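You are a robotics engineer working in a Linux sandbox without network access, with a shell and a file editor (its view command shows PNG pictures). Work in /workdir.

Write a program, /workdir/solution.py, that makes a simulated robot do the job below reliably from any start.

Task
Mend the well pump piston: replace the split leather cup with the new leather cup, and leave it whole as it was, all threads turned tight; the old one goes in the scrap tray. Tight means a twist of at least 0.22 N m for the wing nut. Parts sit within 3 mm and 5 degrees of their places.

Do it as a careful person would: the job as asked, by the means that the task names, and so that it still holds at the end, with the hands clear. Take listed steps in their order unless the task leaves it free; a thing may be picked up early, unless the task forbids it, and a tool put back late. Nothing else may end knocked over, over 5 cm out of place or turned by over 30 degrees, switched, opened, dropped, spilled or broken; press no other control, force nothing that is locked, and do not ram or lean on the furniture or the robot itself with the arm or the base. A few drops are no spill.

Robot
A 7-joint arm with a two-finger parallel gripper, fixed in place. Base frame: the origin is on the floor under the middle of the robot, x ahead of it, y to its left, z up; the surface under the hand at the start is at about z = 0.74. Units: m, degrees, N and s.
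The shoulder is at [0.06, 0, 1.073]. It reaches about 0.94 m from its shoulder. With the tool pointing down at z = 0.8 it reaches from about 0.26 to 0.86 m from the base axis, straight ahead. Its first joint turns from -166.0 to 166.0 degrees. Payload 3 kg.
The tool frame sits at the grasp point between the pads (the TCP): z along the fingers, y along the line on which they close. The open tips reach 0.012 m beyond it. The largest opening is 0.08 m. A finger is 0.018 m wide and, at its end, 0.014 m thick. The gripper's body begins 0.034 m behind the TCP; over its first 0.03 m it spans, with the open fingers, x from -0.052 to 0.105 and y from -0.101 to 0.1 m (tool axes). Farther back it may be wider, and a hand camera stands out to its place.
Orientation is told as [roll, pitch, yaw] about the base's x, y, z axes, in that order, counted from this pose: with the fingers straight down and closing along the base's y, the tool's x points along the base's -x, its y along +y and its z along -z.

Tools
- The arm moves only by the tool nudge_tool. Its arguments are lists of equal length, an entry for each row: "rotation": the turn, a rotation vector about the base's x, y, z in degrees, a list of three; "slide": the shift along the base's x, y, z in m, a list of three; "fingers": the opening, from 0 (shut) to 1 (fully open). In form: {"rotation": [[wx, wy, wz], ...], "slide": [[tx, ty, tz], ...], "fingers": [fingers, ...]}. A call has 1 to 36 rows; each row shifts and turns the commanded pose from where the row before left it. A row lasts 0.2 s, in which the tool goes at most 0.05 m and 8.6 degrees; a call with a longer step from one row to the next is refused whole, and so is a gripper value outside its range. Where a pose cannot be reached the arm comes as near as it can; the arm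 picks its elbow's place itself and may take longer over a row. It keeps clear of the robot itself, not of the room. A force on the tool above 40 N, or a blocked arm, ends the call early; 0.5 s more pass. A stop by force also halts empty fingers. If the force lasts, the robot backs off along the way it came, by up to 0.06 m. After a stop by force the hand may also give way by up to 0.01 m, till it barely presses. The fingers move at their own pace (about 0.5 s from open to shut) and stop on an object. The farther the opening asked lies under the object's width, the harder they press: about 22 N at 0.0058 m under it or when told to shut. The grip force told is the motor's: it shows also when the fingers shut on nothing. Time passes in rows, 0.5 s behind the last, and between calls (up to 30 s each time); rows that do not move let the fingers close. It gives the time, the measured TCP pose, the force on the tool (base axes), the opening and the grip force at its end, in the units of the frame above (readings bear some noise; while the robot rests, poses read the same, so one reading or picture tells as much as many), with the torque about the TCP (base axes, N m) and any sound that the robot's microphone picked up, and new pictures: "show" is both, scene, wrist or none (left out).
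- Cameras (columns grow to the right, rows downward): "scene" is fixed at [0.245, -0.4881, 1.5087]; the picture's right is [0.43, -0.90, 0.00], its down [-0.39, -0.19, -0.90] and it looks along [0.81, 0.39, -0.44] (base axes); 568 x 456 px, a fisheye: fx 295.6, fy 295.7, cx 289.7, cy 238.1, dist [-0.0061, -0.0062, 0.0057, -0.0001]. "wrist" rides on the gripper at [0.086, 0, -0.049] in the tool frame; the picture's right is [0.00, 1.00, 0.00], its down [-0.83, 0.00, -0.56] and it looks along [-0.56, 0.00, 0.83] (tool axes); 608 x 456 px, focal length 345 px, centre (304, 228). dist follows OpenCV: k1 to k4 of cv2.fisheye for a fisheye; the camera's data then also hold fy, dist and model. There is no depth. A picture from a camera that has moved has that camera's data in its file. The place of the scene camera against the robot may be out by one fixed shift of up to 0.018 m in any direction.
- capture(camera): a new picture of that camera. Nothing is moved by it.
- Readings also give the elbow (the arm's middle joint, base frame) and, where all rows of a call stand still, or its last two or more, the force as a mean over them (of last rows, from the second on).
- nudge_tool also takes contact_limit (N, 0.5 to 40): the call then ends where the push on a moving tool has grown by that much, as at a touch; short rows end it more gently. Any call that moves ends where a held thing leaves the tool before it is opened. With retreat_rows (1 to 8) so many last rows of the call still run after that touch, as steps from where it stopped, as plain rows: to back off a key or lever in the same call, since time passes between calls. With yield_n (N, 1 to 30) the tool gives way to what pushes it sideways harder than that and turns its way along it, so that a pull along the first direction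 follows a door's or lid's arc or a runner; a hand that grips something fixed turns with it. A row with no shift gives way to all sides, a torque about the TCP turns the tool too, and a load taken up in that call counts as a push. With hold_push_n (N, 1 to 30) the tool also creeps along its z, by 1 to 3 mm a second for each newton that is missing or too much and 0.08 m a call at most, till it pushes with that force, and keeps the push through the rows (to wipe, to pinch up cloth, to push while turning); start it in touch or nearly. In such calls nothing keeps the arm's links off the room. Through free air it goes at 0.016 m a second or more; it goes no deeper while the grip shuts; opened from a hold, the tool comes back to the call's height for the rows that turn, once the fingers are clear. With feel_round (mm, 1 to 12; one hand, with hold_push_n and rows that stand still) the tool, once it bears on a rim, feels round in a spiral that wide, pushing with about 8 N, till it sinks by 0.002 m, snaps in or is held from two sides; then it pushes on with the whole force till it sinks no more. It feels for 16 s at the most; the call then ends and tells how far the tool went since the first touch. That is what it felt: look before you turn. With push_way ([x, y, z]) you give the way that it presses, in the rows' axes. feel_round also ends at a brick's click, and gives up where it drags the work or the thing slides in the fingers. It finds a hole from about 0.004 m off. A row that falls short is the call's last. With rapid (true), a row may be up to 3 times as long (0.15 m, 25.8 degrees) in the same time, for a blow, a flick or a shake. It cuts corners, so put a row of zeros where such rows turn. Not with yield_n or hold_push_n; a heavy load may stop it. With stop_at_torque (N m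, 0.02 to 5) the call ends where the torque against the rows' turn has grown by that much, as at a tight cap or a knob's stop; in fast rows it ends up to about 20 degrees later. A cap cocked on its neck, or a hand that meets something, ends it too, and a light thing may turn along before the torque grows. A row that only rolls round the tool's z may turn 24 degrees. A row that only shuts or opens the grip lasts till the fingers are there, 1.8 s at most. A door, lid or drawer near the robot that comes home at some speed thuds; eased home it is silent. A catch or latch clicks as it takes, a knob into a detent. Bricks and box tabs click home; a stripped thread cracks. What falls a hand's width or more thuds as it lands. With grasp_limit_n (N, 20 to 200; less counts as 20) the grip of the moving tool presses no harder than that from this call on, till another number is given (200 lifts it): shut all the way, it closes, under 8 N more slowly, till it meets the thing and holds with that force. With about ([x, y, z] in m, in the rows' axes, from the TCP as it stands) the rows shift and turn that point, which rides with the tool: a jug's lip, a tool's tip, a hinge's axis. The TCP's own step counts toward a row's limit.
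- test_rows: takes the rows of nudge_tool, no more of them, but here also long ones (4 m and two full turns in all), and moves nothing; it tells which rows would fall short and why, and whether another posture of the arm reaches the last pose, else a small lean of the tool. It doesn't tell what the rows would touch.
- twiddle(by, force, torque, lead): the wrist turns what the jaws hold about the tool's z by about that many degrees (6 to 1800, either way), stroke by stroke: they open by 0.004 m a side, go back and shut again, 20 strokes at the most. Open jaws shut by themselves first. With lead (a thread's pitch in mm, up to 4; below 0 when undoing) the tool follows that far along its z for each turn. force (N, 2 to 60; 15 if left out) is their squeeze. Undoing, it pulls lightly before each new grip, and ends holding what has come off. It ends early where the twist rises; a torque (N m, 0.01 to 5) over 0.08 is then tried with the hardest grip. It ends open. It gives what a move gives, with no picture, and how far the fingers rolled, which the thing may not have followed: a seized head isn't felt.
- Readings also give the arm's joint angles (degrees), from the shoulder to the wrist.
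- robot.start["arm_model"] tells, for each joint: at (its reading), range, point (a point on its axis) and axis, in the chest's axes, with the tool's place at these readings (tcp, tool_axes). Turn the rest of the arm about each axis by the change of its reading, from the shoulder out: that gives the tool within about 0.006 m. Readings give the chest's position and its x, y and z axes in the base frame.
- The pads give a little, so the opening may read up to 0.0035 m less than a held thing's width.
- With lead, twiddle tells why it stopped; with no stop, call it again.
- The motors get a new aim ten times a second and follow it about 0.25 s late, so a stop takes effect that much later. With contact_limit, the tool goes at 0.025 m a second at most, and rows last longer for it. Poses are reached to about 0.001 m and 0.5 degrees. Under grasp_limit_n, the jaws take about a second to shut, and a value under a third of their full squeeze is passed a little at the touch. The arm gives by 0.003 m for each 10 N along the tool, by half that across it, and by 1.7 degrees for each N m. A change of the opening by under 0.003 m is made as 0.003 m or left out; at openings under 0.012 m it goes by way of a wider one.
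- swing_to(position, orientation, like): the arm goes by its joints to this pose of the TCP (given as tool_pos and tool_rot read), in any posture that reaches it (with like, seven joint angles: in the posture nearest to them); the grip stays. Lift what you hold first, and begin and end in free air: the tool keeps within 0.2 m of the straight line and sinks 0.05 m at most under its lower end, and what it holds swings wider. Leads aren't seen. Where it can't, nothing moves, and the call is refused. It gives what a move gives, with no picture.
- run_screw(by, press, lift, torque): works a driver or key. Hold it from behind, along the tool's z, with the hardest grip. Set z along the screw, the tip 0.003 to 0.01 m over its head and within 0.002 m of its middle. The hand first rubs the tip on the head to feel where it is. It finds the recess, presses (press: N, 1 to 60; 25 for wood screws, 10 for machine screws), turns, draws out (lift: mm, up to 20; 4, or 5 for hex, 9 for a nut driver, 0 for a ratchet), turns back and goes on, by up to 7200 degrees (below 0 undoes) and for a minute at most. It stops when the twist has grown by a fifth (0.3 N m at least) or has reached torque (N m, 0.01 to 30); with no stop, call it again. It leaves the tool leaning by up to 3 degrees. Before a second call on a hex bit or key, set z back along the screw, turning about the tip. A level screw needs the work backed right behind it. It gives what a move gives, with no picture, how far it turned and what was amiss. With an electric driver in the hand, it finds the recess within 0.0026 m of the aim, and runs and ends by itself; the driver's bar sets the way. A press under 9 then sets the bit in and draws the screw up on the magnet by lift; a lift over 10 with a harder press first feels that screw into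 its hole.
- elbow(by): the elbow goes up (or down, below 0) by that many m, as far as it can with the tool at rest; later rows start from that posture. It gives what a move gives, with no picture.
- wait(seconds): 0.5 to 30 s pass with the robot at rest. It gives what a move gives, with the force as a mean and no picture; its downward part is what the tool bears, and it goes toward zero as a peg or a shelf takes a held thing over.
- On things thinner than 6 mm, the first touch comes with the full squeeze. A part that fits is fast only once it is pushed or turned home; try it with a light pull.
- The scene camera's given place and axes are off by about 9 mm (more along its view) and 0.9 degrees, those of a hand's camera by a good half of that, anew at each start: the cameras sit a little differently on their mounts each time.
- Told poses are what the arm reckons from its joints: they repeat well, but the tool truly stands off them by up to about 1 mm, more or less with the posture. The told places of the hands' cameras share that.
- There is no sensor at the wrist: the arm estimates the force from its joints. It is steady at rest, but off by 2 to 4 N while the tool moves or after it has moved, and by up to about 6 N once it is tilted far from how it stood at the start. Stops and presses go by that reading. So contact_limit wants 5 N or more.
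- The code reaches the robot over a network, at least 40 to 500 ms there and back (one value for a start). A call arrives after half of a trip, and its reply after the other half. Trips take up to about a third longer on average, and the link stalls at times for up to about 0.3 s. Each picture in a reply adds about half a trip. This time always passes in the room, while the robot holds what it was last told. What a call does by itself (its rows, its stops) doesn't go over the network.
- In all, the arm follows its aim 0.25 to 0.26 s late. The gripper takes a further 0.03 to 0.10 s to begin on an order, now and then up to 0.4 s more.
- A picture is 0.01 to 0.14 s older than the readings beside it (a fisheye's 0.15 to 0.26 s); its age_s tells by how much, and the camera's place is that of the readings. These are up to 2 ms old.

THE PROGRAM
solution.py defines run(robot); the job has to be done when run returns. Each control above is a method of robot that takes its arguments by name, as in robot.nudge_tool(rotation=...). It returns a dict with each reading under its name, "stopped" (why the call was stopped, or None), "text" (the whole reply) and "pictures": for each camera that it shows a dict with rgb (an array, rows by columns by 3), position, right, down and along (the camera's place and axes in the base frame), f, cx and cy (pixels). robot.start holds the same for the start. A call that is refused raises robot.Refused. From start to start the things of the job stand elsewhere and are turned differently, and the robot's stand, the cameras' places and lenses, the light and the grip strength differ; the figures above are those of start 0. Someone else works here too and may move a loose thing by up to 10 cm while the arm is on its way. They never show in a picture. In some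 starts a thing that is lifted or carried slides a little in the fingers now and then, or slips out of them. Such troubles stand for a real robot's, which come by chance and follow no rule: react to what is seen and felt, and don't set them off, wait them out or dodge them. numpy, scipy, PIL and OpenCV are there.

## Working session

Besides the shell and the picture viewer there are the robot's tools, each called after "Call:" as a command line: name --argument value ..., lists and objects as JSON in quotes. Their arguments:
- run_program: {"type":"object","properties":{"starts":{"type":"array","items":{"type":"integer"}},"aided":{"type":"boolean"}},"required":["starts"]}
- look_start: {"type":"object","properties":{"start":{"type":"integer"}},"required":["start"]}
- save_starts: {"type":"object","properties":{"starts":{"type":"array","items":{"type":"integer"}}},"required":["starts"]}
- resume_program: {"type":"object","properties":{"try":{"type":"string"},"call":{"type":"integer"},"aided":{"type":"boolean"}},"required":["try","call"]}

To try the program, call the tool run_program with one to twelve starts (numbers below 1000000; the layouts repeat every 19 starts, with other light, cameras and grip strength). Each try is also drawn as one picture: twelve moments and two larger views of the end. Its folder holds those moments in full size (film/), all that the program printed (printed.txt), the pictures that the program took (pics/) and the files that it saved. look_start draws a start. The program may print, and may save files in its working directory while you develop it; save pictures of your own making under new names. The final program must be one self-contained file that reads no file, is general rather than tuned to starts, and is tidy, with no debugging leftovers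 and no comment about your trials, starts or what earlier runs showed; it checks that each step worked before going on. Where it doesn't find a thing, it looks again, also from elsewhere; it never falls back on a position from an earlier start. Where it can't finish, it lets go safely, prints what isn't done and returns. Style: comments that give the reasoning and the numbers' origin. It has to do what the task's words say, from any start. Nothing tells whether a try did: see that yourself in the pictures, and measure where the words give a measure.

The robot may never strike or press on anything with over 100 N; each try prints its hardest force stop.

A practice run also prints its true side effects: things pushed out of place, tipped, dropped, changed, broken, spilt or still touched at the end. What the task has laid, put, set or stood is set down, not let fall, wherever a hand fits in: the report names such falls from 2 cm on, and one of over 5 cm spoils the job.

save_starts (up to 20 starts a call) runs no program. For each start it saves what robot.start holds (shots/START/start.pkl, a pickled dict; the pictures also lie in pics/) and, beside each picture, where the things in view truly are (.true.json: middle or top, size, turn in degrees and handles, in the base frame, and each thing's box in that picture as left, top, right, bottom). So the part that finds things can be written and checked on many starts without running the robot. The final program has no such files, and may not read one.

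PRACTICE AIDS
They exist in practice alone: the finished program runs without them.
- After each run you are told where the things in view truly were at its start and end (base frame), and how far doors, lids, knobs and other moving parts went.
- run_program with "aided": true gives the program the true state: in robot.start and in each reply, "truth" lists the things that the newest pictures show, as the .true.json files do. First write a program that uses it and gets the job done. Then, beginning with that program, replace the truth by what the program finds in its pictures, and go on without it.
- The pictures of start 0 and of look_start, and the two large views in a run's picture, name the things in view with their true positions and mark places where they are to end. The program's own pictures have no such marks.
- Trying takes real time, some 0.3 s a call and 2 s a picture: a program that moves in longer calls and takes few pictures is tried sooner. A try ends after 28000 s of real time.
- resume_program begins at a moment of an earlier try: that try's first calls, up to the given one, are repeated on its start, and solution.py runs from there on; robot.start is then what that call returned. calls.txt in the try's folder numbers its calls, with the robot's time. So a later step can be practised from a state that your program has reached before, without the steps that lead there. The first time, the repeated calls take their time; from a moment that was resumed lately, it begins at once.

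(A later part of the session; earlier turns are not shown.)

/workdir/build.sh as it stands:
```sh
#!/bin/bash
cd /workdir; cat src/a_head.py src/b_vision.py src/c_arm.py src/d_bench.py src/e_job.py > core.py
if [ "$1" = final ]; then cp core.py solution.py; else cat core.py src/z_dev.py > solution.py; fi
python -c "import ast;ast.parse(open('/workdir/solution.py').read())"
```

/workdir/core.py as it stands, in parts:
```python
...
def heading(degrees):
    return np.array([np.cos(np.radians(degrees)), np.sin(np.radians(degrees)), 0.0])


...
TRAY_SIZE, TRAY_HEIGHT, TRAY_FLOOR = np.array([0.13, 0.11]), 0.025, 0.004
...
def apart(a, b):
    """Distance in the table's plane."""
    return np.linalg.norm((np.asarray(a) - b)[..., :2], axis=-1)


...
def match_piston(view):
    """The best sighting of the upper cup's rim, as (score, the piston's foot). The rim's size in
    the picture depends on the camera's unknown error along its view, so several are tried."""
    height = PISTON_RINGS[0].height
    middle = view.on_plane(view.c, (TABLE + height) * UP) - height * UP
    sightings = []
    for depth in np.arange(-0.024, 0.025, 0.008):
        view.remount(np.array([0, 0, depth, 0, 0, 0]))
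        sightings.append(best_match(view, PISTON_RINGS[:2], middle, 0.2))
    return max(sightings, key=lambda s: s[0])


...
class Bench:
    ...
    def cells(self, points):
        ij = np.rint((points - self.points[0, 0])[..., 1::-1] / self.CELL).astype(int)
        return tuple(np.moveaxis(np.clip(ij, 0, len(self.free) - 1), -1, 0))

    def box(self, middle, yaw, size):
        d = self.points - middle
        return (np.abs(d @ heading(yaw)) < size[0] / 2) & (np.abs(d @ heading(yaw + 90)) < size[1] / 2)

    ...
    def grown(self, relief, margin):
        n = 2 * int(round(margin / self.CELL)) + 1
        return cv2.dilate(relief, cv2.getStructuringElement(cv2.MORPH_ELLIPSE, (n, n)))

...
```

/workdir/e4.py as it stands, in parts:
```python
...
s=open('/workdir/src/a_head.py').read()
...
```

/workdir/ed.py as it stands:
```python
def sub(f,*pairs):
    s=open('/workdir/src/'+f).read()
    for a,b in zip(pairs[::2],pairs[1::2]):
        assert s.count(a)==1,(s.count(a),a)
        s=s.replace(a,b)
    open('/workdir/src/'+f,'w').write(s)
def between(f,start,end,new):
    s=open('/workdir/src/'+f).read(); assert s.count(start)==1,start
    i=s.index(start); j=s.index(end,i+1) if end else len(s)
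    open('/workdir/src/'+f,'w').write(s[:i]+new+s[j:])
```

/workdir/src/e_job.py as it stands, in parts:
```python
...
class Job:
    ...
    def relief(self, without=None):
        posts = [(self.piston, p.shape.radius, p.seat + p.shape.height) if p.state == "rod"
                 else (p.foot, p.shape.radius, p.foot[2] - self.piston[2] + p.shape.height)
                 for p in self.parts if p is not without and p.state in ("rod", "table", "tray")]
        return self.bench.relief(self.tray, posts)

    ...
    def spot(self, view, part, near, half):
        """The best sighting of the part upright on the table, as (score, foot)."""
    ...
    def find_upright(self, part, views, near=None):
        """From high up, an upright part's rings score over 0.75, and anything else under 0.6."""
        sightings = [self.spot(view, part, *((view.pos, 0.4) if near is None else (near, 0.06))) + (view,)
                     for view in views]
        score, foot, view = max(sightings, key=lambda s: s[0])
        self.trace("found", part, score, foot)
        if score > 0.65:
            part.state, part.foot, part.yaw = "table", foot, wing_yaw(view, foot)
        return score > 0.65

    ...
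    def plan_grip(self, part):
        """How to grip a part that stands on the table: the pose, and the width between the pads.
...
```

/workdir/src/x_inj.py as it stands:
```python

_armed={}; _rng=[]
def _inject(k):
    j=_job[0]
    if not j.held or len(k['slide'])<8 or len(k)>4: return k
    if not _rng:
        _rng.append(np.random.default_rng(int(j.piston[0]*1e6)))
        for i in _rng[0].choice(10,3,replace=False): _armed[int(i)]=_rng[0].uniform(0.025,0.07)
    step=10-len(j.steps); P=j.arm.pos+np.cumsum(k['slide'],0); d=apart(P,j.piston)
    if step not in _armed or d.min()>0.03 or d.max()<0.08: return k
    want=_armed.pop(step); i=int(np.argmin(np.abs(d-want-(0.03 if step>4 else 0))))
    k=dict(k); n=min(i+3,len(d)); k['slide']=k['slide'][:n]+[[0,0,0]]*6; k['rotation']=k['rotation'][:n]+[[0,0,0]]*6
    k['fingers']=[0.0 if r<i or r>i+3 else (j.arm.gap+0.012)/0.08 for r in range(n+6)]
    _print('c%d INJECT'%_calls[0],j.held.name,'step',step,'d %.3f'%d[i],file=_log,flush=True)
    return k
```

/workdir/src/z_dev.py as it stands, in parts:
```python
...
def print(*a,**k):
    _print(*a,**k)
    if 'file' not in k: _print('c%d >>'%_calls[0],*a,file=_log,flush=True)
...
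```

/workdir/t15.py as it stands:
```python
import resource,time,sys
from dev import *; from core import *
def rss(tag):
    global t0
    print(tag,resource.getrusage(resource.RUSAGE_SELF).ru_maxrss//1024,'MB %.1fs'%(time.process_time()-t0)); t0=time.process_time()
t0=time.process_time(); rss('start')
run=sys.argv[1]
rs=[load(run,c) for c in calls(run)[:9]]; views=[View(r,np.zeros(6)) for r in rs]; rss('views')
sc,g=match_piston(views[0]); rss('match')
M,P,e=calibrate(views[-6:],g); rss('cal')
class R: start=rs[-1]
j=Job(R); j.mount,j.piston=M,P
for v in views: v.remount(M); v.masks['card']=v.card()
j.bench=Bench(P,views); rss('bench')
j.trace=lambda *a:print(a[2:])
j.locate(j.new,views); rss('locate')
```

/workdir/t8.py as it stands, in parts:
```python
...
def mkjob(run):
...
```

```bash
cd /workdir; cat > e1.py <<'EOF'
from ed import *
sub('e_job.py',
'''        sightings = [self.spot(view, part, *((view.pos, 0.4) if near is None else (near, 0.06))) + (view,)
                     for view in views]
        score, foot, view = max(sightings, key=lambda s: s[0])
''','''        sightings = []
        for view in views:
            area = (view.pos, 0.85 * (view.pos - self.piston)[2]) if near is None else (near, 0.06)
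            sightings.append((*self.spot(view, part, *area), view))
        score, foot, view = max(sightings, key=lambda s: s[0])
''')
EOF
python e1.py; ./build.sh; python t15.py 023_start10; sed -n '/fit the new cup/,$p' runs/023_start33/log.txt | cut -c1-170 | grep -v " nut \| inc "; echo; grep -h "SLIDE\|>>" runs/023_start{40,52}/log.txt | cut -c1-150
```

```text
start 89 MB 0.0s
views 171 MB 0.2s
match 228 MB 0.7s
cal 228 MB 7.1s
bench 228 MB 0.9s
(np.float32(0.8193033), array([0.47191703, 0.41756042, 0.73929632]))
locate 323 MB 2.7s
c186 >> fit the new cup: it has to be brought out first; trying again
c189 t460 parked new cup -0.0002 0 -25  TRUE [0.626, 0.349, 0.749] tilt 0 yaw -134.0
c193 t468 spot new cup 0.8242 [0.6256, 0.3496, 0.7405] 89.83 45 0.056  TRUE [0.626, 0.349, 0.749] tilt 0 yaw -134.0
c196 t475 gripped new cup 0.8929 [0.6255, 0.3496, 0.7406]  TRUE [0.626, 0.349, 0.749] tilt 0 yaw -135.0
c197 t480 hold new cup 0.8084 0.8929 [0.0, -0.0, 0.0]  TRUE [0.645, 0.03, 0.918] tilt 0 yaw -131.0
c201 t490 down new cup 0.0001  TRUE [0.645, 0.03, 0.819] tilt 0 yaw -131.0
c203 t494 on_rod new cup 0.7893  TRUE [0.645, 0.03, 0.819] tilt 0 yaw -131.0
c205 t499 spot spacer 0.8072 [0.526, 0.2701, 0.7405] 119.8 45 0.0468  TRUE [0.526, 0.27, 0.758] tilt 0 yaw -66.0
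c212 t510 gripped spacer 0.5246 [0.526, 0.2699, 0.7405]  TRUE [0.526, 0.27, 0.758] tilt 0 yaw -66.0
c213 t514 hold spacer 0.5041 0.5246 [-0.0, -0.0, -0.0]  TRUE [0.645, 0.031, 0.927] tilt 0 yaw -91.0
c217 t524 down spacer 0.001  TRUE [0.645, 0.03, 0.832] tilt 1 yaw -94.0
c219 t528 on_rod spacer 0.7932  TRUE [0.645, 0.03, 0.832] tilt 0 yaw -94.0
c221 t533 spot upper cup 0.8406 [0.4444, 0.0108, 0.7405] 119.8 45 0.056  TRUE [0.444, 0.01, 0.749] tilt 0 yaw -91.0
c228 t544 gripped upper cup 0.8529 [0.4447, 0.0107, 0.7405]  TRUE [0.445, 0.01, 0.749] tilt 0 yaw -91.0
c229 t548 hold upper cup 0.7574 0.8529 [-0.0, 0.1, -0.0]  TRUE [0.645, 0.029, 0.918] tilt 0 yaw -89.0
c234 t556 down upper cup -0.0001  TRUE [0.645, 0.031, 0.859] tilt 0 yaw -89.0
c236 t560 on_rod upper cup 0.8194  TRUE [0.645, 0.031, 0.859] tilt 0 yaw -89.0
c238 t565 spot follower 0.686 [0.4847, 0.1501, 0.7405] 120 0 0.0264  TRUE [0.485, 0.15, 0.753] tilt 0 yaw -140.0
c242 t574 gripped follower 0.6667 [0.485, 0.15, 0.7402]  TRUE [0.485, 0.15, 0.753] tilt 0 yaw -140.0
c243 STOP stopped in row 12: the held thing left the tool; the commanded pose is now the measured one [0.5771, 0.0927, 0.8922]
c243 >> fit the follower: it slipped out of the fingers; trying again
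c246 t585 found follower 0.2084 [0.7058, -0.0308, 0.7405]  TRUE [0.514, 0.011, 0.757] tilt 117 yaw 48.0
c249 t594 found follower 0.2166 [0.508, 0.0153, 0.7405]  TRUE [0.514, 0.011, 0.757] tilt 117 yaw 48.0
c249 t594 fallen follower 0.7367 [0.5131, 0.0125, 0.7582] 116.3 177.7  TRUE [0.514, 0.011, 0.757] tilt 117 yaw 48.0
c250 t594 pick fallen follower 15 65  TRUE [0.514, 0.011, 0.757] tilt 117 yaw 48.0
c259 >> fit the follower: it slipped out of the fingers; trying again
c262 t626 found follower 0.2219 [0.5166, 0.022, 0.7405]  TRUE [0.524, 0.023, 0.757] tilt 116 yaw 39.0
c265 t635 found follower 0.2148 [0.527, 0.0281, 0.7405]  TRUE [0.524, 0.023, 0.757] tilt 116 yaw 39.0
c265 t635 fallen follower 0.7247 [0.5244, 0.0236, 0.758] 116.1 92.46  TRUE [0.524, 0.023, 0.757] tilt 116 yaw 39.0
c266 t635 pick fallen follower 0 15  TRUE [0.524, 0.023, 0.757] tilt 116 yaw 39.0
c275 >> fit the follower: it has to be stood up first; trying again
c277 SLIDE follower [1.  0.7 0.1] tilt 116 -> 71 z 0.786 gap 0.0452 ['show']
c278 t670 parked follower 0.0001 0.0218 -30  TRUE [0.476, 0.159, 0.765] tilt 71 yaw -81.0
c282 t681 found follower 0.2033 [0.4597, 0.1727, 0.7405]  TRUE [0.465, 0.169, 0.758] tilt 117 yaw 168.0
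c285 t690 found follower 0.2118 [0.4603, 0.1724, 0.7405]  TRUE [0.465, 0.169, 0.758] tilt 117 yaw 168.0
c285 t690 fallen follower 0.6872 [0.4633, 0.1707, 0.7591] 112.5 -134.9  TRUE [0.465, 0.169, 0.758] tilt 117 yaw 168.0
c286 t690 pick fallen follower 0 65  TRUE [0.465, 0.169, 0.758] tilt 117 yaw 168.0
c294 >> fit the follower: it has to be stood up first; trying again
c296 SLIDE follower [-0.8  0.3 -0.4] tilt 117 -> 22 z 0.779 gap 0.0452 ['show']
c297 STOP stopped in row 5: the held thing left the tool; the commanded pose is now the measured one [0.4915, 0.1439, 0.7673]
c297 SLIDE follower [19.  -1.  13.4] tilt 22 -> 0 z 0.767 gap 0.0261 ['show', 'contact_limit']
c297 >> fit the follower: it slipped out of the fingers; trying again
c300 t729 found follower 0.8545 [0.487, 0.148, 0.7405]  TRUE [0.488, 0.148, 0.753] tilt 0 yaw -63.0
c302 t734 spot follower 0.6655 [0.4874, 0.148, 0.7405] 120 0 0.0264  TRUE [0.488, 0.148, 0.753] tilt 0 yaw -63.0
c305 t742 gripped follower 0.662 [0.4876, 0.1483, 0.7405]  TRUE [0.488, 0.148, 0.753] tilt 0 yaw -63.0
c306 t746 hold follower 0.6528 0.662 [0.0, 0.0, 0.0]  TRUE [0.645, 0.03, 0.922] tilt 0 yaw -17.0
c311 t755 down follower -0.0001  TRUE [0.646, 0.03, 0.867] tilt 0 yaw -17.0

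c140 SLIDE upper cup [-12.8  -6.3  15.3] tilt 0 -> 0 z 0.777 gap 0.0044 ['show']
c140 >> take off the upper cup: it slipped out of the fingers; trying again
c180 SLIDE split cup [0.5 0.5 0.8] tilt 0 -> 20 z 0.801 gap 0.0556 ['show']
c191 SLIDE new cup [ 0.5 -0.1 -0.4] tilt 24 -> 0 z 0.924 gap 0.0551 ['show']
c242 >> fit the follower: it slipped out of the fingers; trying again
c368 >> Done: the new cup is in, the wing nut is tight and the split cup is in the tray.
c164 SLIDE split cup [-0.2  0.7 -0.2] tilt 0 -> 20 z 0.801 gap 0.0556 ['show']
c173 >> fit the new cup: it has to be brought out first; trying again
c246 >> fit the wing nut: it slid in the fingers; trying again
c257 >> fit the wing nut: it slid in the fingers; trying again
c373 >> Done: the new cup is in, the wing nut is tight and the split cup is in the tray.
```

```bash
cd /workdir; grep -h "spot high" runs/023_*/log.txt | cut -c1-140; ls -d runs/01[67]_* runs/023_* | tr '\n' ' '; cat > t16.py <<'EOF'
from t8 import *
import sys
seen=set()
for d in sorted(glob.glob('runs/023_*'))+sorted(glob.glob('runs/017_*'))+sorted(glob.glob('runs/016_*')):
    run=d[5:]; L=int(run.split('start')[1])%19
    if L in seen or not re.search('found new',open(d+'/log.txt').read()): continue
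    seen.add(L)
    j=mkjob(run); j.arm.reaches=lambda p:True; j.route=lambda *a:None
    for p in j.parts: p.state='lost'
    c=np.array(eval(re.search(r'found new cup [\d.]+ (\[.*?\])',open(d+'/log.txt').read())[1]))
    occ=j.bench.grown(j.relief(),0.03)>0
    n=bad=0; B=[]
    for r in (0.06,0.095):
        for a in range(0,360,30):
            f=c+r*heading(a)
            if occ[j.bench.cells(f)] or (j.tray and j.bench.box(*j.tray,TRAY_SIZE)[j.bench.cells(f)]): continue
            n+=1; j.new.foot=f; j.new.state='table'
            try: j.plan_grip(j.new)
            except GiveUp: bad+=1; B.append((round(float(apart(f,j.piston)),3),round(float(apart(f,0)),2)))
    print(L,n,bad,B,flush=True)
EOF
timeout 560 python t16.py
```

```text
c183 t443 spot high new cup 0.8348 [0.7115, 0.0437, 0.7405]  TRUE [0.712, 0.043, 0.749] tilt 0 yaw -130.0
c178 t515 spot high spacer 0.8601 [0.3236, 0.3366, 0.7408]  TRUE [0.325, 0.336, 0.758] tilt 0 yaw -26.0
c170 t487 spot high new cup 0.8335 [0.7117, 0.0437, 0.7407]  TRUE [0.712, 0.043, 0.749] tilt 0 yaw -130.0
runs/016_start0 runs/016_start1 runs/016_start10 runs/016_start13 runs/016_start2 runs/016_start3 runs/016_start4 runs/016_start5 runs/016_start6 runs/016_start7 runs/016_start8 runs/016_start9 runs/017_start10 runs/017_start11 runs/017_start12 runs/017_start14 runs/017_start15 runs/017_start16 runs/017_start17 runs/017_start18 runs/017_start3 runs/017_start5 runs/017_start6 runs/017_start7 runs/023_start10 runs/023_start33 runs/023_start38 runs/023_start39 runs/023_start40 runs/023_start41 runs/023_start42 runs/023_start46 runs/023_start47 runs/023_start48 runs/023_start51 runs/023_start52 14 15 0 []
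0 24 0 []
2 14 0 []
3 13 0 []
4 19 0 []
8 20 0 []
9 18 0 []
10 18 0 []
13 11 0 []
11 22 0 []
12 15 0 []
15 21 0 []
16 23 0 []
17 23 0 []
18 15 0 []
5 24 0 []
6 23 0 []
7 17 0 []
1 16 0 []
```

```bash
cd /workdir; ./build.sh; cat src/x_inj.py >> solution.py
```

```text
(no output)
```

Call:
run_program --starts '[30,31,35,36,37,39,43,44]' --aided true

```text
start 30: the program ran to its end; ended at 1183 s after 485 calls; force stops 0; side effects: piston nut was dropped, not set down; piston follower was dropped, not set down; picture: runs/024_start30/film.png
truly, at the start (base frame, m): leather cup middle [0.48, 0.233, 0.749], turned 153.0 degrees; brass spacer middle [0.576, 0.407, 0.832], turned -45.0 degrees; leather cup middle [0.576, 0.407, 0.859], turned -45.0 degrees; piston follower middle [0.576, 0.407, 0.867], turned -45.0 degrees; wing nut middle [0.576, 0.407, 0.893], turned -45.0 degrees; split leather cup middle [0.576, 0.407, 0.819], turned -45.0 degrees; scrap tray top [0.641, 0.173, 0.744], turned -41.0 degrees
truly, at the end (base frame, m): leather cup middle [0.576, 0.407, 0.819], turned 163.0 degrees; brass spacer middle [0.576, 0.407, 0.832], turned -43.0 degrees; leather cup middle [0.576, 0.407, 0.859], turned -49.0 degrees; piston follower middle [0.577, 0.406, 0.867], turned 155.0 degrees; wing nut middle [0.576, 0.407, 0.893], turned -178.0 degrees; split leather cup middle [0.648, 0.164, 0.753], turned -116.0 degrees; scrap tray top [0.641, 0.173, 0.744], turned -41.0 degrees; leaflet middle [0.677, 0.584, 0.873], turned -61.0 degrees; scrap tray middle [0.641, 0.173, 0.752], turned -41.0 degrees
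take off the wing nut: it slipped out of the fingers; trying again
take off the wing nut: it has to be stood up first; trying again
take off the wing nut: it has to be stood up first; trying again
take off the wing nut: it has to be stood up first; trying again
take off the wing nut: it slipped out of the fingers; trying again
take off the wing nut: it is not on the rod; trying again
take off the follower: it slipped out of the fingers; trying again
take off the follower: it slipped out of the fingers; trying again
fit the follower: it slipped out of the fingers; trying again
fit the wing nut: it slipped out of the fingers; trying again
fit the wing nut: it slid in the fingers; trying again
Done: the new cup is in, the wing nut is tight and the split cup is in the tray.

start 31: the program ran to its end; ended at 1052 s after 395 calls; force stops 0; side effects: none; picture: runs/024_start31/film.png
truly, at the start (base frame, m): leather cup middle [0.544, 0.512, 0.749], turned 124.0 degrees; brass spacer middle [0.541, 0.371, 0.832], turned -45.0 degrees; leather cup middle [0.541, 0.371, 0.859], turned -45.0 degrees; piston follower middle [0.541, 0.371, 0.867], turned -45.0 degrees; wing nut middle [0.541, 0.371, 0.893], turned -45.0 degrees; split leather cup middle [0.541, 0.371, 0.819], turned -45.0 degrees; scrap tray top [0.687, 0.249, 0.744], turned -68.0 degrees
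truly, at the end (base frame, m): leather cup middle [0.541, 0.372, 0.819], turned 111.0 degrees; brass spacer middle [0.541, 0.372, 0.832], turned -44.0 degrees; leather cup middle [0.541, 0.372, 0.859], turned -53.0 degrees; piston follower middle [0.541, 0.371, 0.867], turned -7.0 degrees; wing nut middle [0.541, 0.371, 0.893], turned -176.0 degrees; split leather cup middle [0.688, 0.25, 0.753], turned -30.0 degrees; leaflet middle [0.738, 0.558, 0.873], turned -42.0 degrees; scrap tray middle [0.687, 0.249, 0.752], turned -68.0 degrees
take off the follower: it slipped out of the fingers; trying again
take off the upper cup: it slipped out of the fingers; trying again
fit the new cup: it slipped out of the fingers; trying again
fit the wing nut: it slipped out of the fingers; trying again
fit the wing nut: it slid in the fingers; trying again
Done: the new cup is in, the wing nut is tight and the split cup is in the tray.

start 35: the program ran to its end; ended at 551 s after 203 calls; force stops 0; side effects: none; picture: runs/024_start35/film.png
truly, at the start (base frame, m): leather cup middle [0.653, 0.028, 0.749], turned 22.0 degrees; brass spacer middle [0.795, -0.02, 0.832], turned -90.0 degrees; leather cup middle [0.795, -0.02, 0.859], turned -90.0 degrees; piston follower middle [0.795, -0.02, 0.867], turned -90.0 degrees; wing nut middle [0.795, -0.02, 0.893], turned -90.0 degrees; split leather cup middle [0.795, -0.02, 0.819], turned -90.0 degrees; scrap tray top [0.723, -0.169, 0.744], turned -51.0 degrees
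truly, at the end (base frame, m): leather cup middle [0.653, 0.028, 0.749], turned 22.0 degrees; brass spacer middle [0.709, -0.143, 0.768], turned -50.0 degrees; leather cup middle [0.595, 0.18, 0.749], turned -45.0 degrees; piston follower middle [0.535, -0.08, 0.753], turned -41.0 degrees; wing nut middle [0.715, 0.2, 0.753], turned -45.0 degrees; split leather cup middle [0.795, -0.02, 0.819], turned -90.0 degrees; scrap tray top [0.723, -0.169, 0.744], turned -52.0 degrees; scrap tray middle [0.723, -0.169, 0.752], turned -52.0 degrees
take off the follower: it slipped out of the fingers; trying again
take off the upper cup: it slipped out of the fingers; trying again
take off the spacer: it slipped out of the fingers; trying again
take off the spacer: it slipped out of the fingers; trying again
Not finished: the spacer was not found. Still to do: take off the spacer, scrap the split cup, fit the new cup, fit the spacer, fit the upper cup, fit the follower, fit the wing nut

start 36: the program ran to its end; ended at 1177 s after 478 calls; force stops 0; side effects: none; picture: runs/024_start36/film.png
truly, at the start (base frame, m): leather cup middle [0.283, 0.58, 0.749], turned 178.0 degrees; brass spacer middle [0.435, 0.477, 0.832], turned -45.0 degrees; leather cup middle [0.435, 0.477, 0.859], turned -45.0 degrees; piston follower middle [0.435, 0.477, 0.867], turned -45.0 degrees; wing nut middle [0.435, 0.477, 0.893], turned -45.0 degrees; split leather cup middle [0.435, 0.477, 0.819], turned -45.0 degrees; scrap tray top [0.68, 0.363, 0.744], turned -35.0 degrees
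truly, at the end (base frame, m): leather cup middle [0.435, 0.477, 0.819], turned 164.0 degrees; brass spacer middle [0.435, 0.477, 0.832], turned -46.0 degrees; leather cup middle [0.435, 0.478, 0.859], turned -26.0 degrees; piston follower middle [0.435, 0.478, 0.867], turned -46.0 degrees; wing nut middle [0.435, 0.477, 0.893], turned -161.0 degrees; leaflet middle [0.576, 0.738, 0.873], turned -48.0 degrees
take off the wing nut: it slipped out of the fingers; trying again
take off the wing nut: the fingers missed it; trying again
take off the wing nut: the fingers missed it; trying again
take off the wing nut: it slipped out of the fingers; trying again
take off the wing nut: it has to be stood up first; trying again
take off the wing nut: it has to be stood up first; trying again
scrap the split cup: it slipped out of the fingers; trying again
fit the upper cup: it slipped out of the fingers; trying again
Done: the new cup is in, the wing nut is tight and the split cup is in the tray.

start 37: the program ran to its end; ended at 985 s after 395 calls; force stops 0; side effects: none; picture: runs/024_start37/film.png
truly, at the start (base frame, m): leather cup middle [0.504, 0.308, 0.749], turned -97.0 degrees; brass spacer middle [0.506, 0.407, 0.832], turned -45.0 degrees; leather cup middle [0.506, 0.407, 0.859], turned -45.0 degrees; piston follower middle [0.506, 0.407, 0.867], turned -45.0 degrees; wing nut middle [0.506, 0.407, 0.893], turned -45.0 degrees; split leather cup middle [0.506, 0.407, 0.819], turned -45.0 degrees; scrap tray top [0.657, 0.231, 0.744], turned -65.0 degrees
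truly, at the end (base frame, m): leather cup middle [0.505, 0.407, 0.819], turned 5.0 degrees; brass spacer middle [0.506, 0.407, 0.832], turned -43.0 degrees; leather cup middle [0.506, 0.407, 0.859], turned -109.0 degrees; piston follower middle [0.506, 0.407, 0.867], turned -43.0 degrees; wing nut middle [0.506, 0.407, 0.893], turned -171.0 degrees; split leather cup middle [0.658, 0.231, 0.753], turned -35.0 degrees; scrap tray top [0.657, 0.231, 0.744], turned -65.0 degrees; leaflet middle [0.638, 0.635, 0.873], turned -59.0 degrees; scrap tray middle [0.657, 0.231, 0.752], turned -65.0 degrees
take off the wing nut: it slipped out of the fingers; trying again
take off the wing nut: it has to be stood up first; trying again
take off the wing nut: it slipped out of the fingers; trying again
take off the follower: it slipped out of the fingers; trying again
fit the new cup: it has to be brought out first; trying again
fit the upper cup: it slipped out of the fingers; trying again
Done: the new cup is in, the wing nut is tight and the split cup is in the tray.

start 39: the program ran to its end; ended at 1084 s after 436 calls; force stops 0; side effects: none; picture: runs/024_start39/film.png
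truly, at the start (base frame, m): leather cup middle [0.842, 0.093, 0.749], turned -116.0 degrees; brass spacer middle [0.745, 0.03, 0.832], turned -90.0 degrees; leather cup middle [0.745, 0.03, 0.859], turned -90.0 degrees; piston follower middle [0.745, 0.03, 0.867], turned -90.0 degrees; wing nut middle [0.745, 0.03, 0.893], turned -90.0 degrees; split leather cup middle [0.745, 0.03, 0.819], turned -90.0 degrees; scrap tray top [0.784, -0.27, 0.744], turned -115.0 degrees
truly, at the end (base frame, m): leather cup middle [0.745, 0.03, 0.819], turned -139.0 degrees; brass spacer middle [0.745, 0.03, 0.832], turned -90.0 degrees; leather cup middle [0.745, 0.03, 0.859], turned -152.0 degrees; piston follower middle [0.745, 0.03, 0.867], turned -90.0 degrees; wing nut middle [0.745, 0.03, 0.893], turned 148.0 degrees; split leather cup middle [0.785, -0.27, 0.753], turned 130.0 degrees; scrap tray top [0.784, -0.27, 0.744], turned -115.0 degrees; leaflet middle [1.033, 0.017, 0.873], turned -86.0 degrees; scrap tray middle [0.784, -0.27, 0.752], turned -115.0 degrees
take off the wing nut: it slipped out of the fingers; trying again
take off the upper cup: it slipped out of the fingers; trying again
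scrap the split cup: it slipped out of the fingers; trying again
scrap the split cup: it has to be stood up first; trying again
scrap the split cup: it has to be stood up first; trying again
fit the new cup: it has to be brought out first; trying again
Done: the new cup is in, the wing nut is tight and the split cup is in the tray.

start 43: the program ran to its end; ended at 741 s after 272 calls; force stops 5, the hardest at 53 N; side effects: piston worn was dropped, not set down; picture: runs/024_start43/film.png
truly, at the start (base frame, m): leather cup middle [0.303, 0.583, 0.749], turned -23.0 degrees; brass spacer middle [0.506, 0.477, 0.832], turned -45.0 degrees; leather cup middle [0.506, 0.477, 0.859], turned -45.0 degrees; piston follower middle [0.506, 0.477, 0.867], turned -45.0 degrees; wing nut middle [0.506, 0.477, 0.893], turned -45.0 degrees; split leather cup middle [0.506, 0.477, 0.819], turned -45.0 degrees; scrap tray top [0.677, 0.304, 0.744], turned -47.0 degrees
truly, at the end (base frame, m): brass spacer middle [0.526, 0.197, 0.758], turned -67.0 degrees; piston follower middle [0.446, 0.277, 0.753], turned -116.0 degrees; wing nut middle [0.346, 0.358, 0.753], turned -14.0 degrees; split leather cup middle [0.646, 0.312, 0.753], turned -178.0 degrees; scrap tray top [0.677, 0.304, 0.744], turned -47.0 degrees; leaflet middle [0.62, 0.642, 0.873], turned -37.0 degrees; scrap tray middle [0.677, 0.304, 0.752], turned -47.0 degrees
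scrap the split cup: it slipped out of the fingers; trying again
scrap the split cup: the fingers missed it; trying again
scrap the split cup: what the fingers hold is not loose; trying again
scrap the split cup: it slipped out of the fingers; trying again
scrap the split cup: it slipped out of the fingers; trying again
scrap the split cup: what the fingers hold is not loose; trying again
scrap the split cup: it slipped out of the fingers; trying again
Not finished: the split cup was not found. Still to do: scrap the split cup, fit the new cup, fit the spacer, fit the upper cup, fit the follower, fit the wing nut

start 44: the program ran to its end; ended at 972 s after 359 calls; force stops 0; side effects: none; picture: runs/024_start44/film.png
truly, at the start (base frame, m): leather cup middle [0.507, 0.52, 0.749], turned -117.0 degrees; brass spacer middle [0.647, 0.406, 0.832], turned -45.0 degrees; leather cup middle [0.647, 0.406, 0.859], turned -45.0 degrees; piston follower middle [0.647, 0.406, 0.867], turned -45.0 degrees; wing nut middle [0.647, 0.406, 0.893], turned -45.0 degrees; split leather cup middle [0.647, 0.406, 0.819], turned -45.0 degrees; scrap tray top [0.762, 0.21, 0.744], turned -23.0 degrees
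truly, at the end (base frame, m): leather cup middle [0.647, 0.406, 0.819], turned -121.0 degrees; brass spacer middle [0.647, 0.406, 0.832], turned -50.0 degrees; leather cup middle [0.647, 0.407, 0.859], turned 149.0 degrees; piston follower middle [0.647, 0.407, 0.867], turned -45.0 degrees; wing nut middle [0.647, 0.406, 0.893], turned 1.0 degrees; split leather cup middle [0.764, 0.21, 0.753], turned -92.0 degrees; scrap tray top [0.762, 0.21, 0.744], turned -23.0 degrees; leaflet middle [0.914, 0.517, 0.873], turned -53.0 degrees; scrap tray middle [0.762, 0.21, 0.752], turned -23.0 degrees
fit the new cup: it slipped out of the fingers; trying again
fit the spacer: it slipped out of the fingers; trying again
fit the upper cup: it slipped out of the fingers; trying again
Done: the new cup is in, the wing nut is tight and the split cup is in the tray.
```

```bash
cd /workdir; cut -c1-160 runs/024_start30/log.txt | grep -v " inc \| found .* None\| spot \| on_rod .*cup\|hold .*cup\|gripped .*cup\|down .*cup\|spacer" | awk '!/ nut wing/ || (++n%6==0)' | head -90
```

```text
c13 t55 found new cup 0.8291 [0.4805, 0.2343, 0.7398]  TRUE [0.576, 0.407, 0.859] tilt 0 yaw -45.0
c62 t173 nut wing nut 0.8958 0.1448 0.118  TRUE [0.576, 0.407, 0.897] tilt 0 yaw 171.0
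c107 t282 nut wing nut 0.9097 0.15 -0.0592  TRUE [0.576, 0.407, 0.902] tilt 0 yaw 170.0
c117 INJECT wing nut step 0 d 0.052
c117 SLIDE wing nut [ 11.  -91.3 128.8] tilt 0 -> 127 z 0.882 gap 0.0 ['show']
c117 >> take off the wing nut: it slipped out of the fingers; trying again
c120 t307 found wing nut 0.4787 [0.5027, 0.4959, 0.7398]  TRUE [0.501, 0.502, 0.75] tilt 127 yaw -161.0
c120 t307 found new cup 0.8117 [0.4805, 0.2354, 0.7398]  TRUE [0.576, 0.407, 0.859] tilt 0 yaw -45.0
c123 t316 found wing nut 0.4621 [0.5026, 0.4957, 0.7398]  TRUE [0.501, 0.502, 0.75] tilt 127 yaw -161.0
c123 t316 fallen wing nut 0.7991 [0.4999, 0.5036, 0.75] 127.7 -160.7  TRUE [0.501, 0.502, 0.75] tilt 127 yaw -161.0
c124 t316 pick fallen wing nut 30 50  TRUE [0.501, 0.502, 0.75] tilt 127 yaw -161.0
c130 >> take off the wing nut: it has to be stood up first; trying again
c132 SLIDE wing nut [ 0.  -1.  -0.6] tilt 125 -> 70 z 0.784 gap 0.0251 ['show']
c133 t340 parked wing nut 0.0086 0.0094 -30  TRUE [0.371, 0.421, 0.76] tilt 70 yaw -121.0
c137 t351 found wing nut 0.3373 [0.3537, 0.4178, 0.7398]  TRUE [0.349, 0.423, 0.75] tilt 127 yaw -136.0
c137 t351 found new cup 0.7959 [0.4794, 0.2354, 0.7398]  TRUE [0.576, 0.407, 0.859] tilt 0 yaw -45.0
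c140 t360 found wing nut 0.4441 [0.3538, 0.4176, 0.7398]  TRUE [0.349, 0.423, 0.75] tilt 127 yaw -136.0
c140 t360 fallen wing nut 0.8129 [0.3479, 0.4238, 0.7499] 128.2 -136.8  TRUE [0.349, 0.423, 0.75] tilt 127 yaw -136.0
c141 t360 pick fallen wing nut 0 50  TRUE [0.349, 0.423, 0.75] tilt 127 yaw -136.0
c150 >> take off the wing nut: it has to be stood up first; trying again
c152 SLIDE wing nut [ 0.4  0.  -0.9] tilt 127 -> 47 z 0.785 gap 0.0517 ['show']
c153 SLIDE wing nut [-1.2 -0.3 -0.7] tilt 47 -> 54 z 0.766 gap 0.0517 ['show', 'contact_limit']
c153 t387 parked wing nut 0.0011 0.0087 -30  TRUE [0.366, 0.41, 0.758] tilt 54 yaw -104.0
c157 t399 found wing nut 0.3972 [0.3552, 0.4137, 0.7398]  TRUE [0.349, 0.415, 0.75] tilt 127 yaw -108.0
c157 t399 found new cup 0.7991 [0.4794, 0.2354, 0.7398]  TRUE [0.576, 0.407, 0.859] tilt 0 yaw -45.0
c160 t407 found wing nut 0.4828 [0.3554, 0.413, 0.7398]  TRUE [0.349, 0.415, 0.75] tilt 127 yaw -108.0
c160 t407 fallen wing nut 0.7877 [0.3476, 0.4154, 0.75] 127.6 71.13  TRUE [0.349, 0.415, 0.75] tilt 127 yaw -108.0
c161 t407 pick fallen wing nut -180 -25  TRUE [0.349, 0.415, 0.75] tilt 127 yaw -108.0
c171 >> take off the wing nut: it has to be stood up first; trying again
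c173 SLIDE wing nut [ 0.1 -0.4 -0.1] tilt 126 -> 51 z 0.812 gap 0.0517 ['show']
c174 SLIDE wing nut [0.3 0.7 0.2] tilt 51 -> 36 z 0.792 gap 0.0517 ['show']
c175 t447 parked wing nut -0.0006 0.0153 65  TRUE [0.385, 0.406, 0.764] tilt 36 yaw 76.0
c179 t459 found wing nut 0.889 [0.3733, 0.4088, 0.7398]  TRUE [0.374, 0.409, 0.753] tilt 0 yaw 75.0
c186 t474 gripped wing nut 0.7639 [0.3735, 0.4093, 0.7399]  TRUE [0.374, 0.409, 0.753] tilt 0 yaw 75.0
c188 STOP stopped in row 9: the held thing left the tool; the commanded pose is now the measured one [0.374, 0.4085, 0.7974]
c188 >> take off the wing nut: it slipped out of the fingers; trying again
c196 t495 nut wing nut 0.3194 0.1379 -0.0524  TRUE [0.375, 0.408, 0.753] tilt 0 yaw 102.0
c196 >> take off the wing nut: it is not on the rod; trying again
c199 t506 found wing nut 0.327 [0.6034, 0.3605, 0.7398]  TRUE [0.375, 0.408, 0.753] tilt 0 yaw 102.0
c199 t506 found new cup 0.7821 [0.4804, 0.2343, 0.7398]  TRUE [0.576, 0.407, 0.859] tilt 0 yaw -45.0
c200 t509 found wing nut 0.8284 [0.3741, 0.4081, 0.7398]  TRUE [0.375, 0.408, 0.753] tilt 0 yaw 102.0
c207 t524 gripped wing nut 0.75 [0.3747, 0.4085, 0.7398]  TRUE [0.375, 0.408, 0.753] tilt 0 yaw 102.0
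c210 t531 parked wing nut -0.0003 0 0.1  TRUE [0.417, 0.527, 0.753] tilt 0 yaw 171.0
c222 INJECT follower step 1 d 0.047
c222 SLIDE follower [-39.9   1.6 132.3] tilt 0 -> 0 z 0.900 gap 0.0 ['show']
c222 >> take off the follower: it slipped out of the fingers; trying again
c225 t563 found follower 0.8517 [0.4449, 0.3954, 0.7398]  TRUE [0.445, 0.395, 0.753] tilt 0 yaw -74.0
c232 t576 gripped follower 0.6713 [0.4454, 0.3948, 0.7394]  TRUE [0.445, 0.395, 0.753] tilt 0 yaw -74.0
c234 STOP stopped in row 4: the held thing left the tool; the commanded pose is now the measured one [0.4416, 0.3953, 0.812]
c234 >> take off the follower: it slipped out of the fingers; trying again
c237 t587 found follower 0.8491 [0.4457, 0.3959, 0.7398]  TRUE [0.447, 0.396, 0.753] tilt 0 yaw -76.0
c246 t602 gripped follower 0.6806 [0.4468, 0.3959, 0.7394]  TRUE [0.447, 0.396, 0.753] tilt 0 yaw -75.0
c249 t608 parked follower -0.0004 0.0001 -0.3  TRUE [0.377, 0.387, 0.753] tilt 0 yaw -60.0
c259 t632 parked upper cup 0.0003 0.0001 45.2  TRUE [0.297, 0.487, 0.749] tilt 1 yaw -26.0
c280 t685 tray split cup [0.6484, 0.1673, 0.7398] 70 25.1  TRUE [0.599, 0.215, 0.933] tilt 0 yaw -65.0
c281 SLIDE split cup [-0.7  0.3 -0.6] tilt 0 -> 20 z 0.800 gap 0.0557 ['show']
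c284 t697 in tray split cup 0.217  TRUE [0.648, 0.164, 0.753] tilt 0 yaw -116.0
c331 t807 gripped follower 0.6296 [0.3767, 0.3867, 0.7393]  TRUE [0.377, 0.387, 0.753] tilt 0 yaw -60.0
c332 INJECT follower step 8 d 0.091
c332 >> fit the follower: it slipped out of the fingers; trying again
c335 t821 found follower 0.8178 [0.4723, 0.4247, 0.7398]  TRUE [0.472, 0.424, 0.753] tilt 0 yaw -38.0
c344 t842 gripped follower 0.6435 [0.4723, 0.4243, 0.7394]  TRUE [0.472, 0.424, 0.753] tilt 0 yaw -39.0
c345 t849 hold follower 0.6296 0.6435 [0.2, -0.1, 0.2]  TRUE [0.576, 0.407, 0.922] tilt 0 yaw 155.0
c348 t856 down follower -0.0009  TRUE [0.577, 0.406, 0.867] tilt 0 yaw 155.0
c359 t878 gripped wing nut 0.7153 [0.4158, 0.527, 0.7397]  TRUE [0.417, 0.527, 0.753] tilt 0 yaw 171.0
c360 STOP stopped in row 8: the held thing left the tool; the commanded pose is now the measured one [0.4966, 0.4754, 0.8766]
c360 >> fit the wing nut: it slipped out of the fingers; trying again
c363 t890 found wing nut 0.8745 [0.467, 0.4981, 0.7398]  TRUE [0.467, 0.498, 0.753] tilt 0 yaw -175.0
c371 t904 gripped wing nut 0.7986 [0.4665, 0.498, 0.7397]  TRUE [0.467, 0.498, 0.753] tilt 0 yaw -175.0
c372 t908 hold wing nut 0.75 0.7986 [0.3585, -0.1054, 0.4948]  TRUE [0.576, 0.407, 0.921] tilt 0 yaw -150.0
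c372 >> fit the wing nut: it slid in the fingers; trying again
c375 t915 parked wing nut 0 0 0.2  TRUE [0.376, 0.407, 0.753] tilt 0 yaw 163.0
c382 t928 gripped wing nut 0.7083 [0.375, 0.4067, 0.7397]  TRUE [0.376, 0.407, 0.753] tilt 0 yaw 163.0
c383 t932 hold wing nut 0.7639 0.7083 [0.0, -0.1, 0.0]  TRUE [0.576, 0.407, 0.921] tilt 0 yaw -146.0
c388 t938 nut down wing nut -0.0032  TRUE [0.576, 0.407, 0.903] tilt 0 yaw -145.0
c389 t945 nut turned wing nut -0.0047  TRUE [0.576, 0.407, 0.902] tilt 0 yaw -54.0
c412 t1007 nut wing nut 0.5625 0.147 -0.2212  TRUE [0.576, 0.407, 0.899] tilt 0 yaw 169.0
c460 t1121 nut wing nut 0.5417 0.1417 0.1021  TRUE [0.576, 0.407, 0.894] tilt 0 yaw 170.0
c483 t1179 twist wing nut 1.18 1.15  TRUE [0.576, 0.407, 0.893] tilt 0 yaw -178.0
c483 >> Done: the new cup is in, the wing nut is tight and the split cup is in the tray.
```

```bash
cd /workdir; for d in runs/024_* runs/022_start3[24] runs/023_start{33,40}; do echo "== $d"; grep -E "INJECT|held thing left|slipped out" $d/log.txt | sed -E 's/stopped in row [0-9]+: the held thing left the tool; the commanded pose is now the measured one//; s/it slipped out of the fingers; trying again//' | cut -c1-70 | tr '\n' '|'; echo; done
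```

```text
== runs/024_start30
c117 INJECT wing nut step 0 d 0.052|c117 >> take off the wing nut: |c188 STOP  [0.374, 0.4085, 0.7974]|c188 >> take off the wing nut: |c222 INJECT follower step 1 d 0.047|c222 >> take off the follower: |c234 STOP  [0.4416, 0.3953, 0.812]|c234 >> take off the follower: |c332 INJECT follower step 8 d 0.091|c332 >> fit the follower: |c360 STOP  [0.4966, 0.4754, 0.8766]|c360 >> fit the wing nut: |
== runs/024_start31
c125 INJECT follower step 1 d 0.039|c125 >> take off the follower: |c158 STOP  [0.3787, 0.4925, 0.7991]|c158 >> take off the upper cup: |c207 INJECT new cup step 5 d 0.105|c207 >> fit the new cup: |c279 INJECT wing nut step 9 d 0.090|c279 >> fit the wing nut: |
== runs/024_start35
c118 INJECT follower step 1 d 0.074|c118 >> take off the follower: |c143 INJECT upper cup step 2 d 0.053|c143 >> take off the upper cup: |c166 STOP  [0.7944, -0.0167, 0.8963]|c166 >> take off the spacer: |c175 STOP  [0.7007, -0.1311, 0.8965]|c175 >> take off the spacer: |
== runs/024_start36
c125 INJECT wing nut step 0 d 0.065|c125 >> take off the wing nut: |c172 STOP  [0.3632, 0.4053, 0.8959]|c172 >> take off the wing nut: |c278 INJECT split cup step 4 d 0.021|c278 >> scrap the split cup: |c334 INJECT upper cup step 7 d 0.104|c334 >> fit the upper cup: |
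== runs/024_start37
c116 INJECT wing nut step 0 d 0.053|c116 >> take off the wing nut: |c134 STOP  [0.4409, 0.4423, 0.8919]|c134 >> take off the wing nut: |c159 INJECT follower step 1 d 0.025|c159 >> take off the follower: |c274 INJECT upper cup step 7 d 0.068|c274 >> fit the upper cup: |
== runs/024_start39
c121 INJECT wing nut step 0 d 0.023|c121 >> take off the wing nut: |c172 INJECT upper cup step 2 d 0.047|c172 >> take off the upper cup: |c210 INJECT split cup step 4 d 0.045|c210 >> scrap the split cup: |
== runs/024_start43
c151 INJECT split cup step 4 d 0.045|c151 >> scrap the split cup: |c201 >> scrap the split cup: |c215 >> scrap the split cup: |c245 >> scrap the split cup: |
== runs/024_start44
c176 INJECT new cup step 5 d 0.105|c176 >> fit the new cup: |c201 INJECT spacer step 6 d 0.078|c201 >> fit the spacer: |c233 INJECT upper cup step 7 d 0.100|c233 >> fit the upper cup: |
== runs/022_start32
c136 INJECT upper cup step 2 d 0.068|c136 >> take off the upper cup: |c245 INJECT upper cup step 7 d 0.091|c245 >> fit the upper cup: |c302 INJECT wing nut step 9 d 0.087|c302 STOP  [0.5493, -0.2621, 0.8203]|c302 >> fit the wing nut: |
== runs/022_start34
c122 INJECT follower step 1 d 0.044|c122 >> take off the follower: |c201 INJECT new cup step 5 d 0.051|c201 >> fit the new cup: |c271 INJECT upper cup step 7 d 0.077|c271 >> fit the upper cup: |
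== runs/023_start33
c243 STOP  [0.5771, 0.0927, 0.8922]|c243 >> fit the follower: |c259 >> fit the follower: |c297 STOP  [0.4915, 0.1439, 0.7673]|c297 >> fit the follower: |
== runs/023_start40
c140 STOP  [0.3393, 0.3711, 0.7766]|c140 >> take off the upper cup: |c242 STOP  [0.4663, 0.4367, 0.8934]|c242 >> fit the follower: |
```

```bash
cd /workdir; cut -c1-170 runs/024_start43/log.txt | sed -n '/INJECT split/,$p' | grep -v "found .* None\|found \(wing\|foll\|upper\|spacer\|new\)" | head -50;  echo; cut -c1-170 runs/024_start35/log.txt | sed -n '/INJECT spacer/,$p' | grep -v "found .* None\|found \(wing\|foll\|upper\|new\)" | head -30
```

```text
c151 INJECT split cup step 4 d 0.045
c151 SLIDE split cup [-42.6  57.7 200.4] tilt 0 -> 180 z 0.933 gap 0.0 ['show']
c151 >> scrap the split cup: it slipped out of the fingers; trying again
c153 t390 on_rod split cup 0.1485  TRUE [0.646, 0.312, 0.753] tilt 180 yaw -178.0
c157 t401 fallen split cup 0.1425 [0.5255, 0.4516, 0.7669] 49.96 55.54  TRUE [0.646, 0.312, 0.753] tilt 180 yaw -178.0
c158 t409 found split cup 0.3403 [0.2367, 0.1784, 0.7407]  TRUE [0.646, 0.312, 0.753] tilt 180 yaw -178.0
c161 t420 fallen split cup 0.3512 [0.4775, 0.5045, 0.7686] 63.92 -140.5  TRUE [0.646, 0.312, 0.753] tilt 180 yaw -178.0
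c162 t420 pick fallen split cup -180 -30  TRUE [0.646, 0.312, 0.753] tilt 180 yaw -178.0
c172 >> scrap the split cup: the fingers missed it; trying again
c174 t460 on_rod split cup 0.1386  TRUE [0.646, 0.312, 0.753] tilt 180 yaw -178.0
c178 t472 fallen split cup 0.3302 [0.4776, 0.5045, 0.7684] 63.08 -137.8  TRUE [0.646, 0.312, 0.753] tilt 180 yaw -178.0
c179 t472 pick fallen split cup 15 55  TRUE [0.646, 0.312, 0.753] tilt 180 yaw -178.0
c187 STOP stopped in row 1: the force on the tool passed its limit at 48 N (the readings are from after the stop); the commanded pose is now the measured one [0.4698, 0.4
c189 >> scrap the split cup: what the fingers hold is not loose; trying again
c190 t496 on_rod split cup 0.1427  TRUE [0.646, 0.312, 0.753] tilt 180 yaw -178.0
c194 t508 fallen split cup 0.3544 [0.4769, 0.5045, 0.7685] 64.17 -150.6  TRUE [0.646, 0.312, 0.753] tilt 180 yaw -178.0
c195 t508 pick fallen split cup 15 65  TRUE [0.646, 0.312, 0.753] tilt 180 yaw -178.0
c200 STOP stopped in row 1: the force on the tool passed its limit at 48 N (the readings are from after the stop); the commanded pose is now the measured one [0.4671, 0.4
c201 >> scrap the split cup: it slipped out of the fingers; trying again
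c203 t530 on_rod split cup 0.1507  TRUE [0.646, 0.312, 0.753] tilt 180 yaw -178.0
c207 t542 fallen split cup 0.3429 [0.4775, 0.5054, 0.7684] 64.77 -138  TRUE [0.646, 0.312, 0.753] tilt 180 yaw -178.0
c208 t542 pick fallen split cup 15 65  TRUE [0.646, 0.312, 0.753] tilt 180 yaw -178.0
c214 STOP stopped in row 1: the force on the tool passed its limit at 48 N (the readings are from after the stop); the commanded pose is now the measured one [0.468, 0.49
c215 >> scrap the split cup: it slipped out of the fingers; trying again
c217 t564 on_rod split cup 0.1467  TRUE [0.646, 0.312, 0.753] tilt 180 yaw -178.0
c221 t576 fallen split cup 0.3343 [0.4777, 0.5049, 0.7685] 63.27 -141.1  TRUE [0.646, 0.312, 0.753] tilt 180 yaw -178.0
c222 t576 pick fallen split cup 15 65  TRUE [0.646, 0.312, 0.753] tilt 180 yaw -178.0
c230 STOP stopped in row 1: the force on the tool passed its limit at 48 N (the readings are from after the stop); the commanded pose is now the measured one [0.4656, 0.4
c232 >> scrap the split cup: what the fingers hold is not loose; trying again
c233 t601 on_rod split cup 0.1378  TRUE [0.646, 0.312, 0.753] tilt 180 yaw -178.0
c237 t613 fallen split cup 0.3578 [0.4764, 0.505, 0.7684] 65.26 -137.5  TRUE [0.646, 0.312, 0.753] tilt 180 yaw -178.0
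c238 t613 pick fallen split cup 15 55  TRUE [0.646, 0.312, 0.753] tilt 180 yaw -178.0
c244 STOP stopped in row 1: the force on the tool passed its limit at 53 N (the readings are from after the stop); the commanded pose is now the measured one [0.4686, 0.4
c245 >> scrap the split cup: it slipped out of the fingers; trying again
c247 t636 on_rod split cup 0.1588  TRUE [0.646, 0.312, 0.753] tilt 180 yaw -178.0
c251 t648 fallen split cup 0.2973 [0.4847, 0.4995, 0.7591] 159.2 -101.9  TRUE [0.646, 0.312, 0.753] tilt 180 yaw -178.0
c254 t660 fallen split cup 0.1441 [0.5255, 0.4544, 0.7547] 169.5 72.84  TRUE [0.646, 0.312, 0.753] tilt 180 yaw -178.0
c255 t668 found split cup 0.2898 [0.2112, 0.243, 0.7407]  TRUE [0.646, 0.312, 0.753] tilt 180 yaw -178.0
c257 t676 found split cup 0.2742 [0.6474, 0.3181, 0.7407]  TRUE [0.646, 0.312, 0.753] tilt 180 yaw -178.0
c258 t682 found split cup 0.3241 [0.056, 0.3707, 0.7407]  TRUE [0.646, 0.312, 0.753] tilt 180 yaw -178.0
c261 t693 found split cup 0.3141 [-0.0705, 0.4322, 0.7407]  TRUE [0.646, 0.312, 0.753] tilt 180 yaw -178.0
c261 t693 fallen split cup -0.3802 [-0.0715, 0.5161, 0.7617] 29.6 143.4  TRUE [0.646, 0.312, 0.753] tilt 180 yaw -178.0
c264 t705 found split cup 0.2427 [0.0742, 0.3734, 0.7407]  TRUE [0.646, 0.312, 0.753] tilt 180 yaw -178.0
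c264 t705 fallen split cup -0.3625 [0.0209, 0.4328, 0.7644] 38.03 -83.95  TRUE [0.646, 0.312, 0.753] tilt 180 yaw -178.0
c267 t716 found split cup 0.2324 [0.0485, 0.3134, 0.7407]  TRUE [0.646, 0.312, 0.753] tilt 180 yaw -178.0
c267 t716 fallen split cup -0.1336 [0.1021, 0.3606, 0.7652] 42.21 129.8  TRUE [0.646, 0.312, 0.753] tilt 180 yaw -178.0
c268 t725 found split cup 0.3473 [0.6367, 0.3129, 0.7407]  TRUE [0.646, 0.312, 0.753] tilt 180 yaw -178.0
c270 >> Not finished: the split cup was not found. Still to do: scrap the split cup, fit the new cup, fit the spacer, fit the upper cup, fit the follower, fit the wing nu
```

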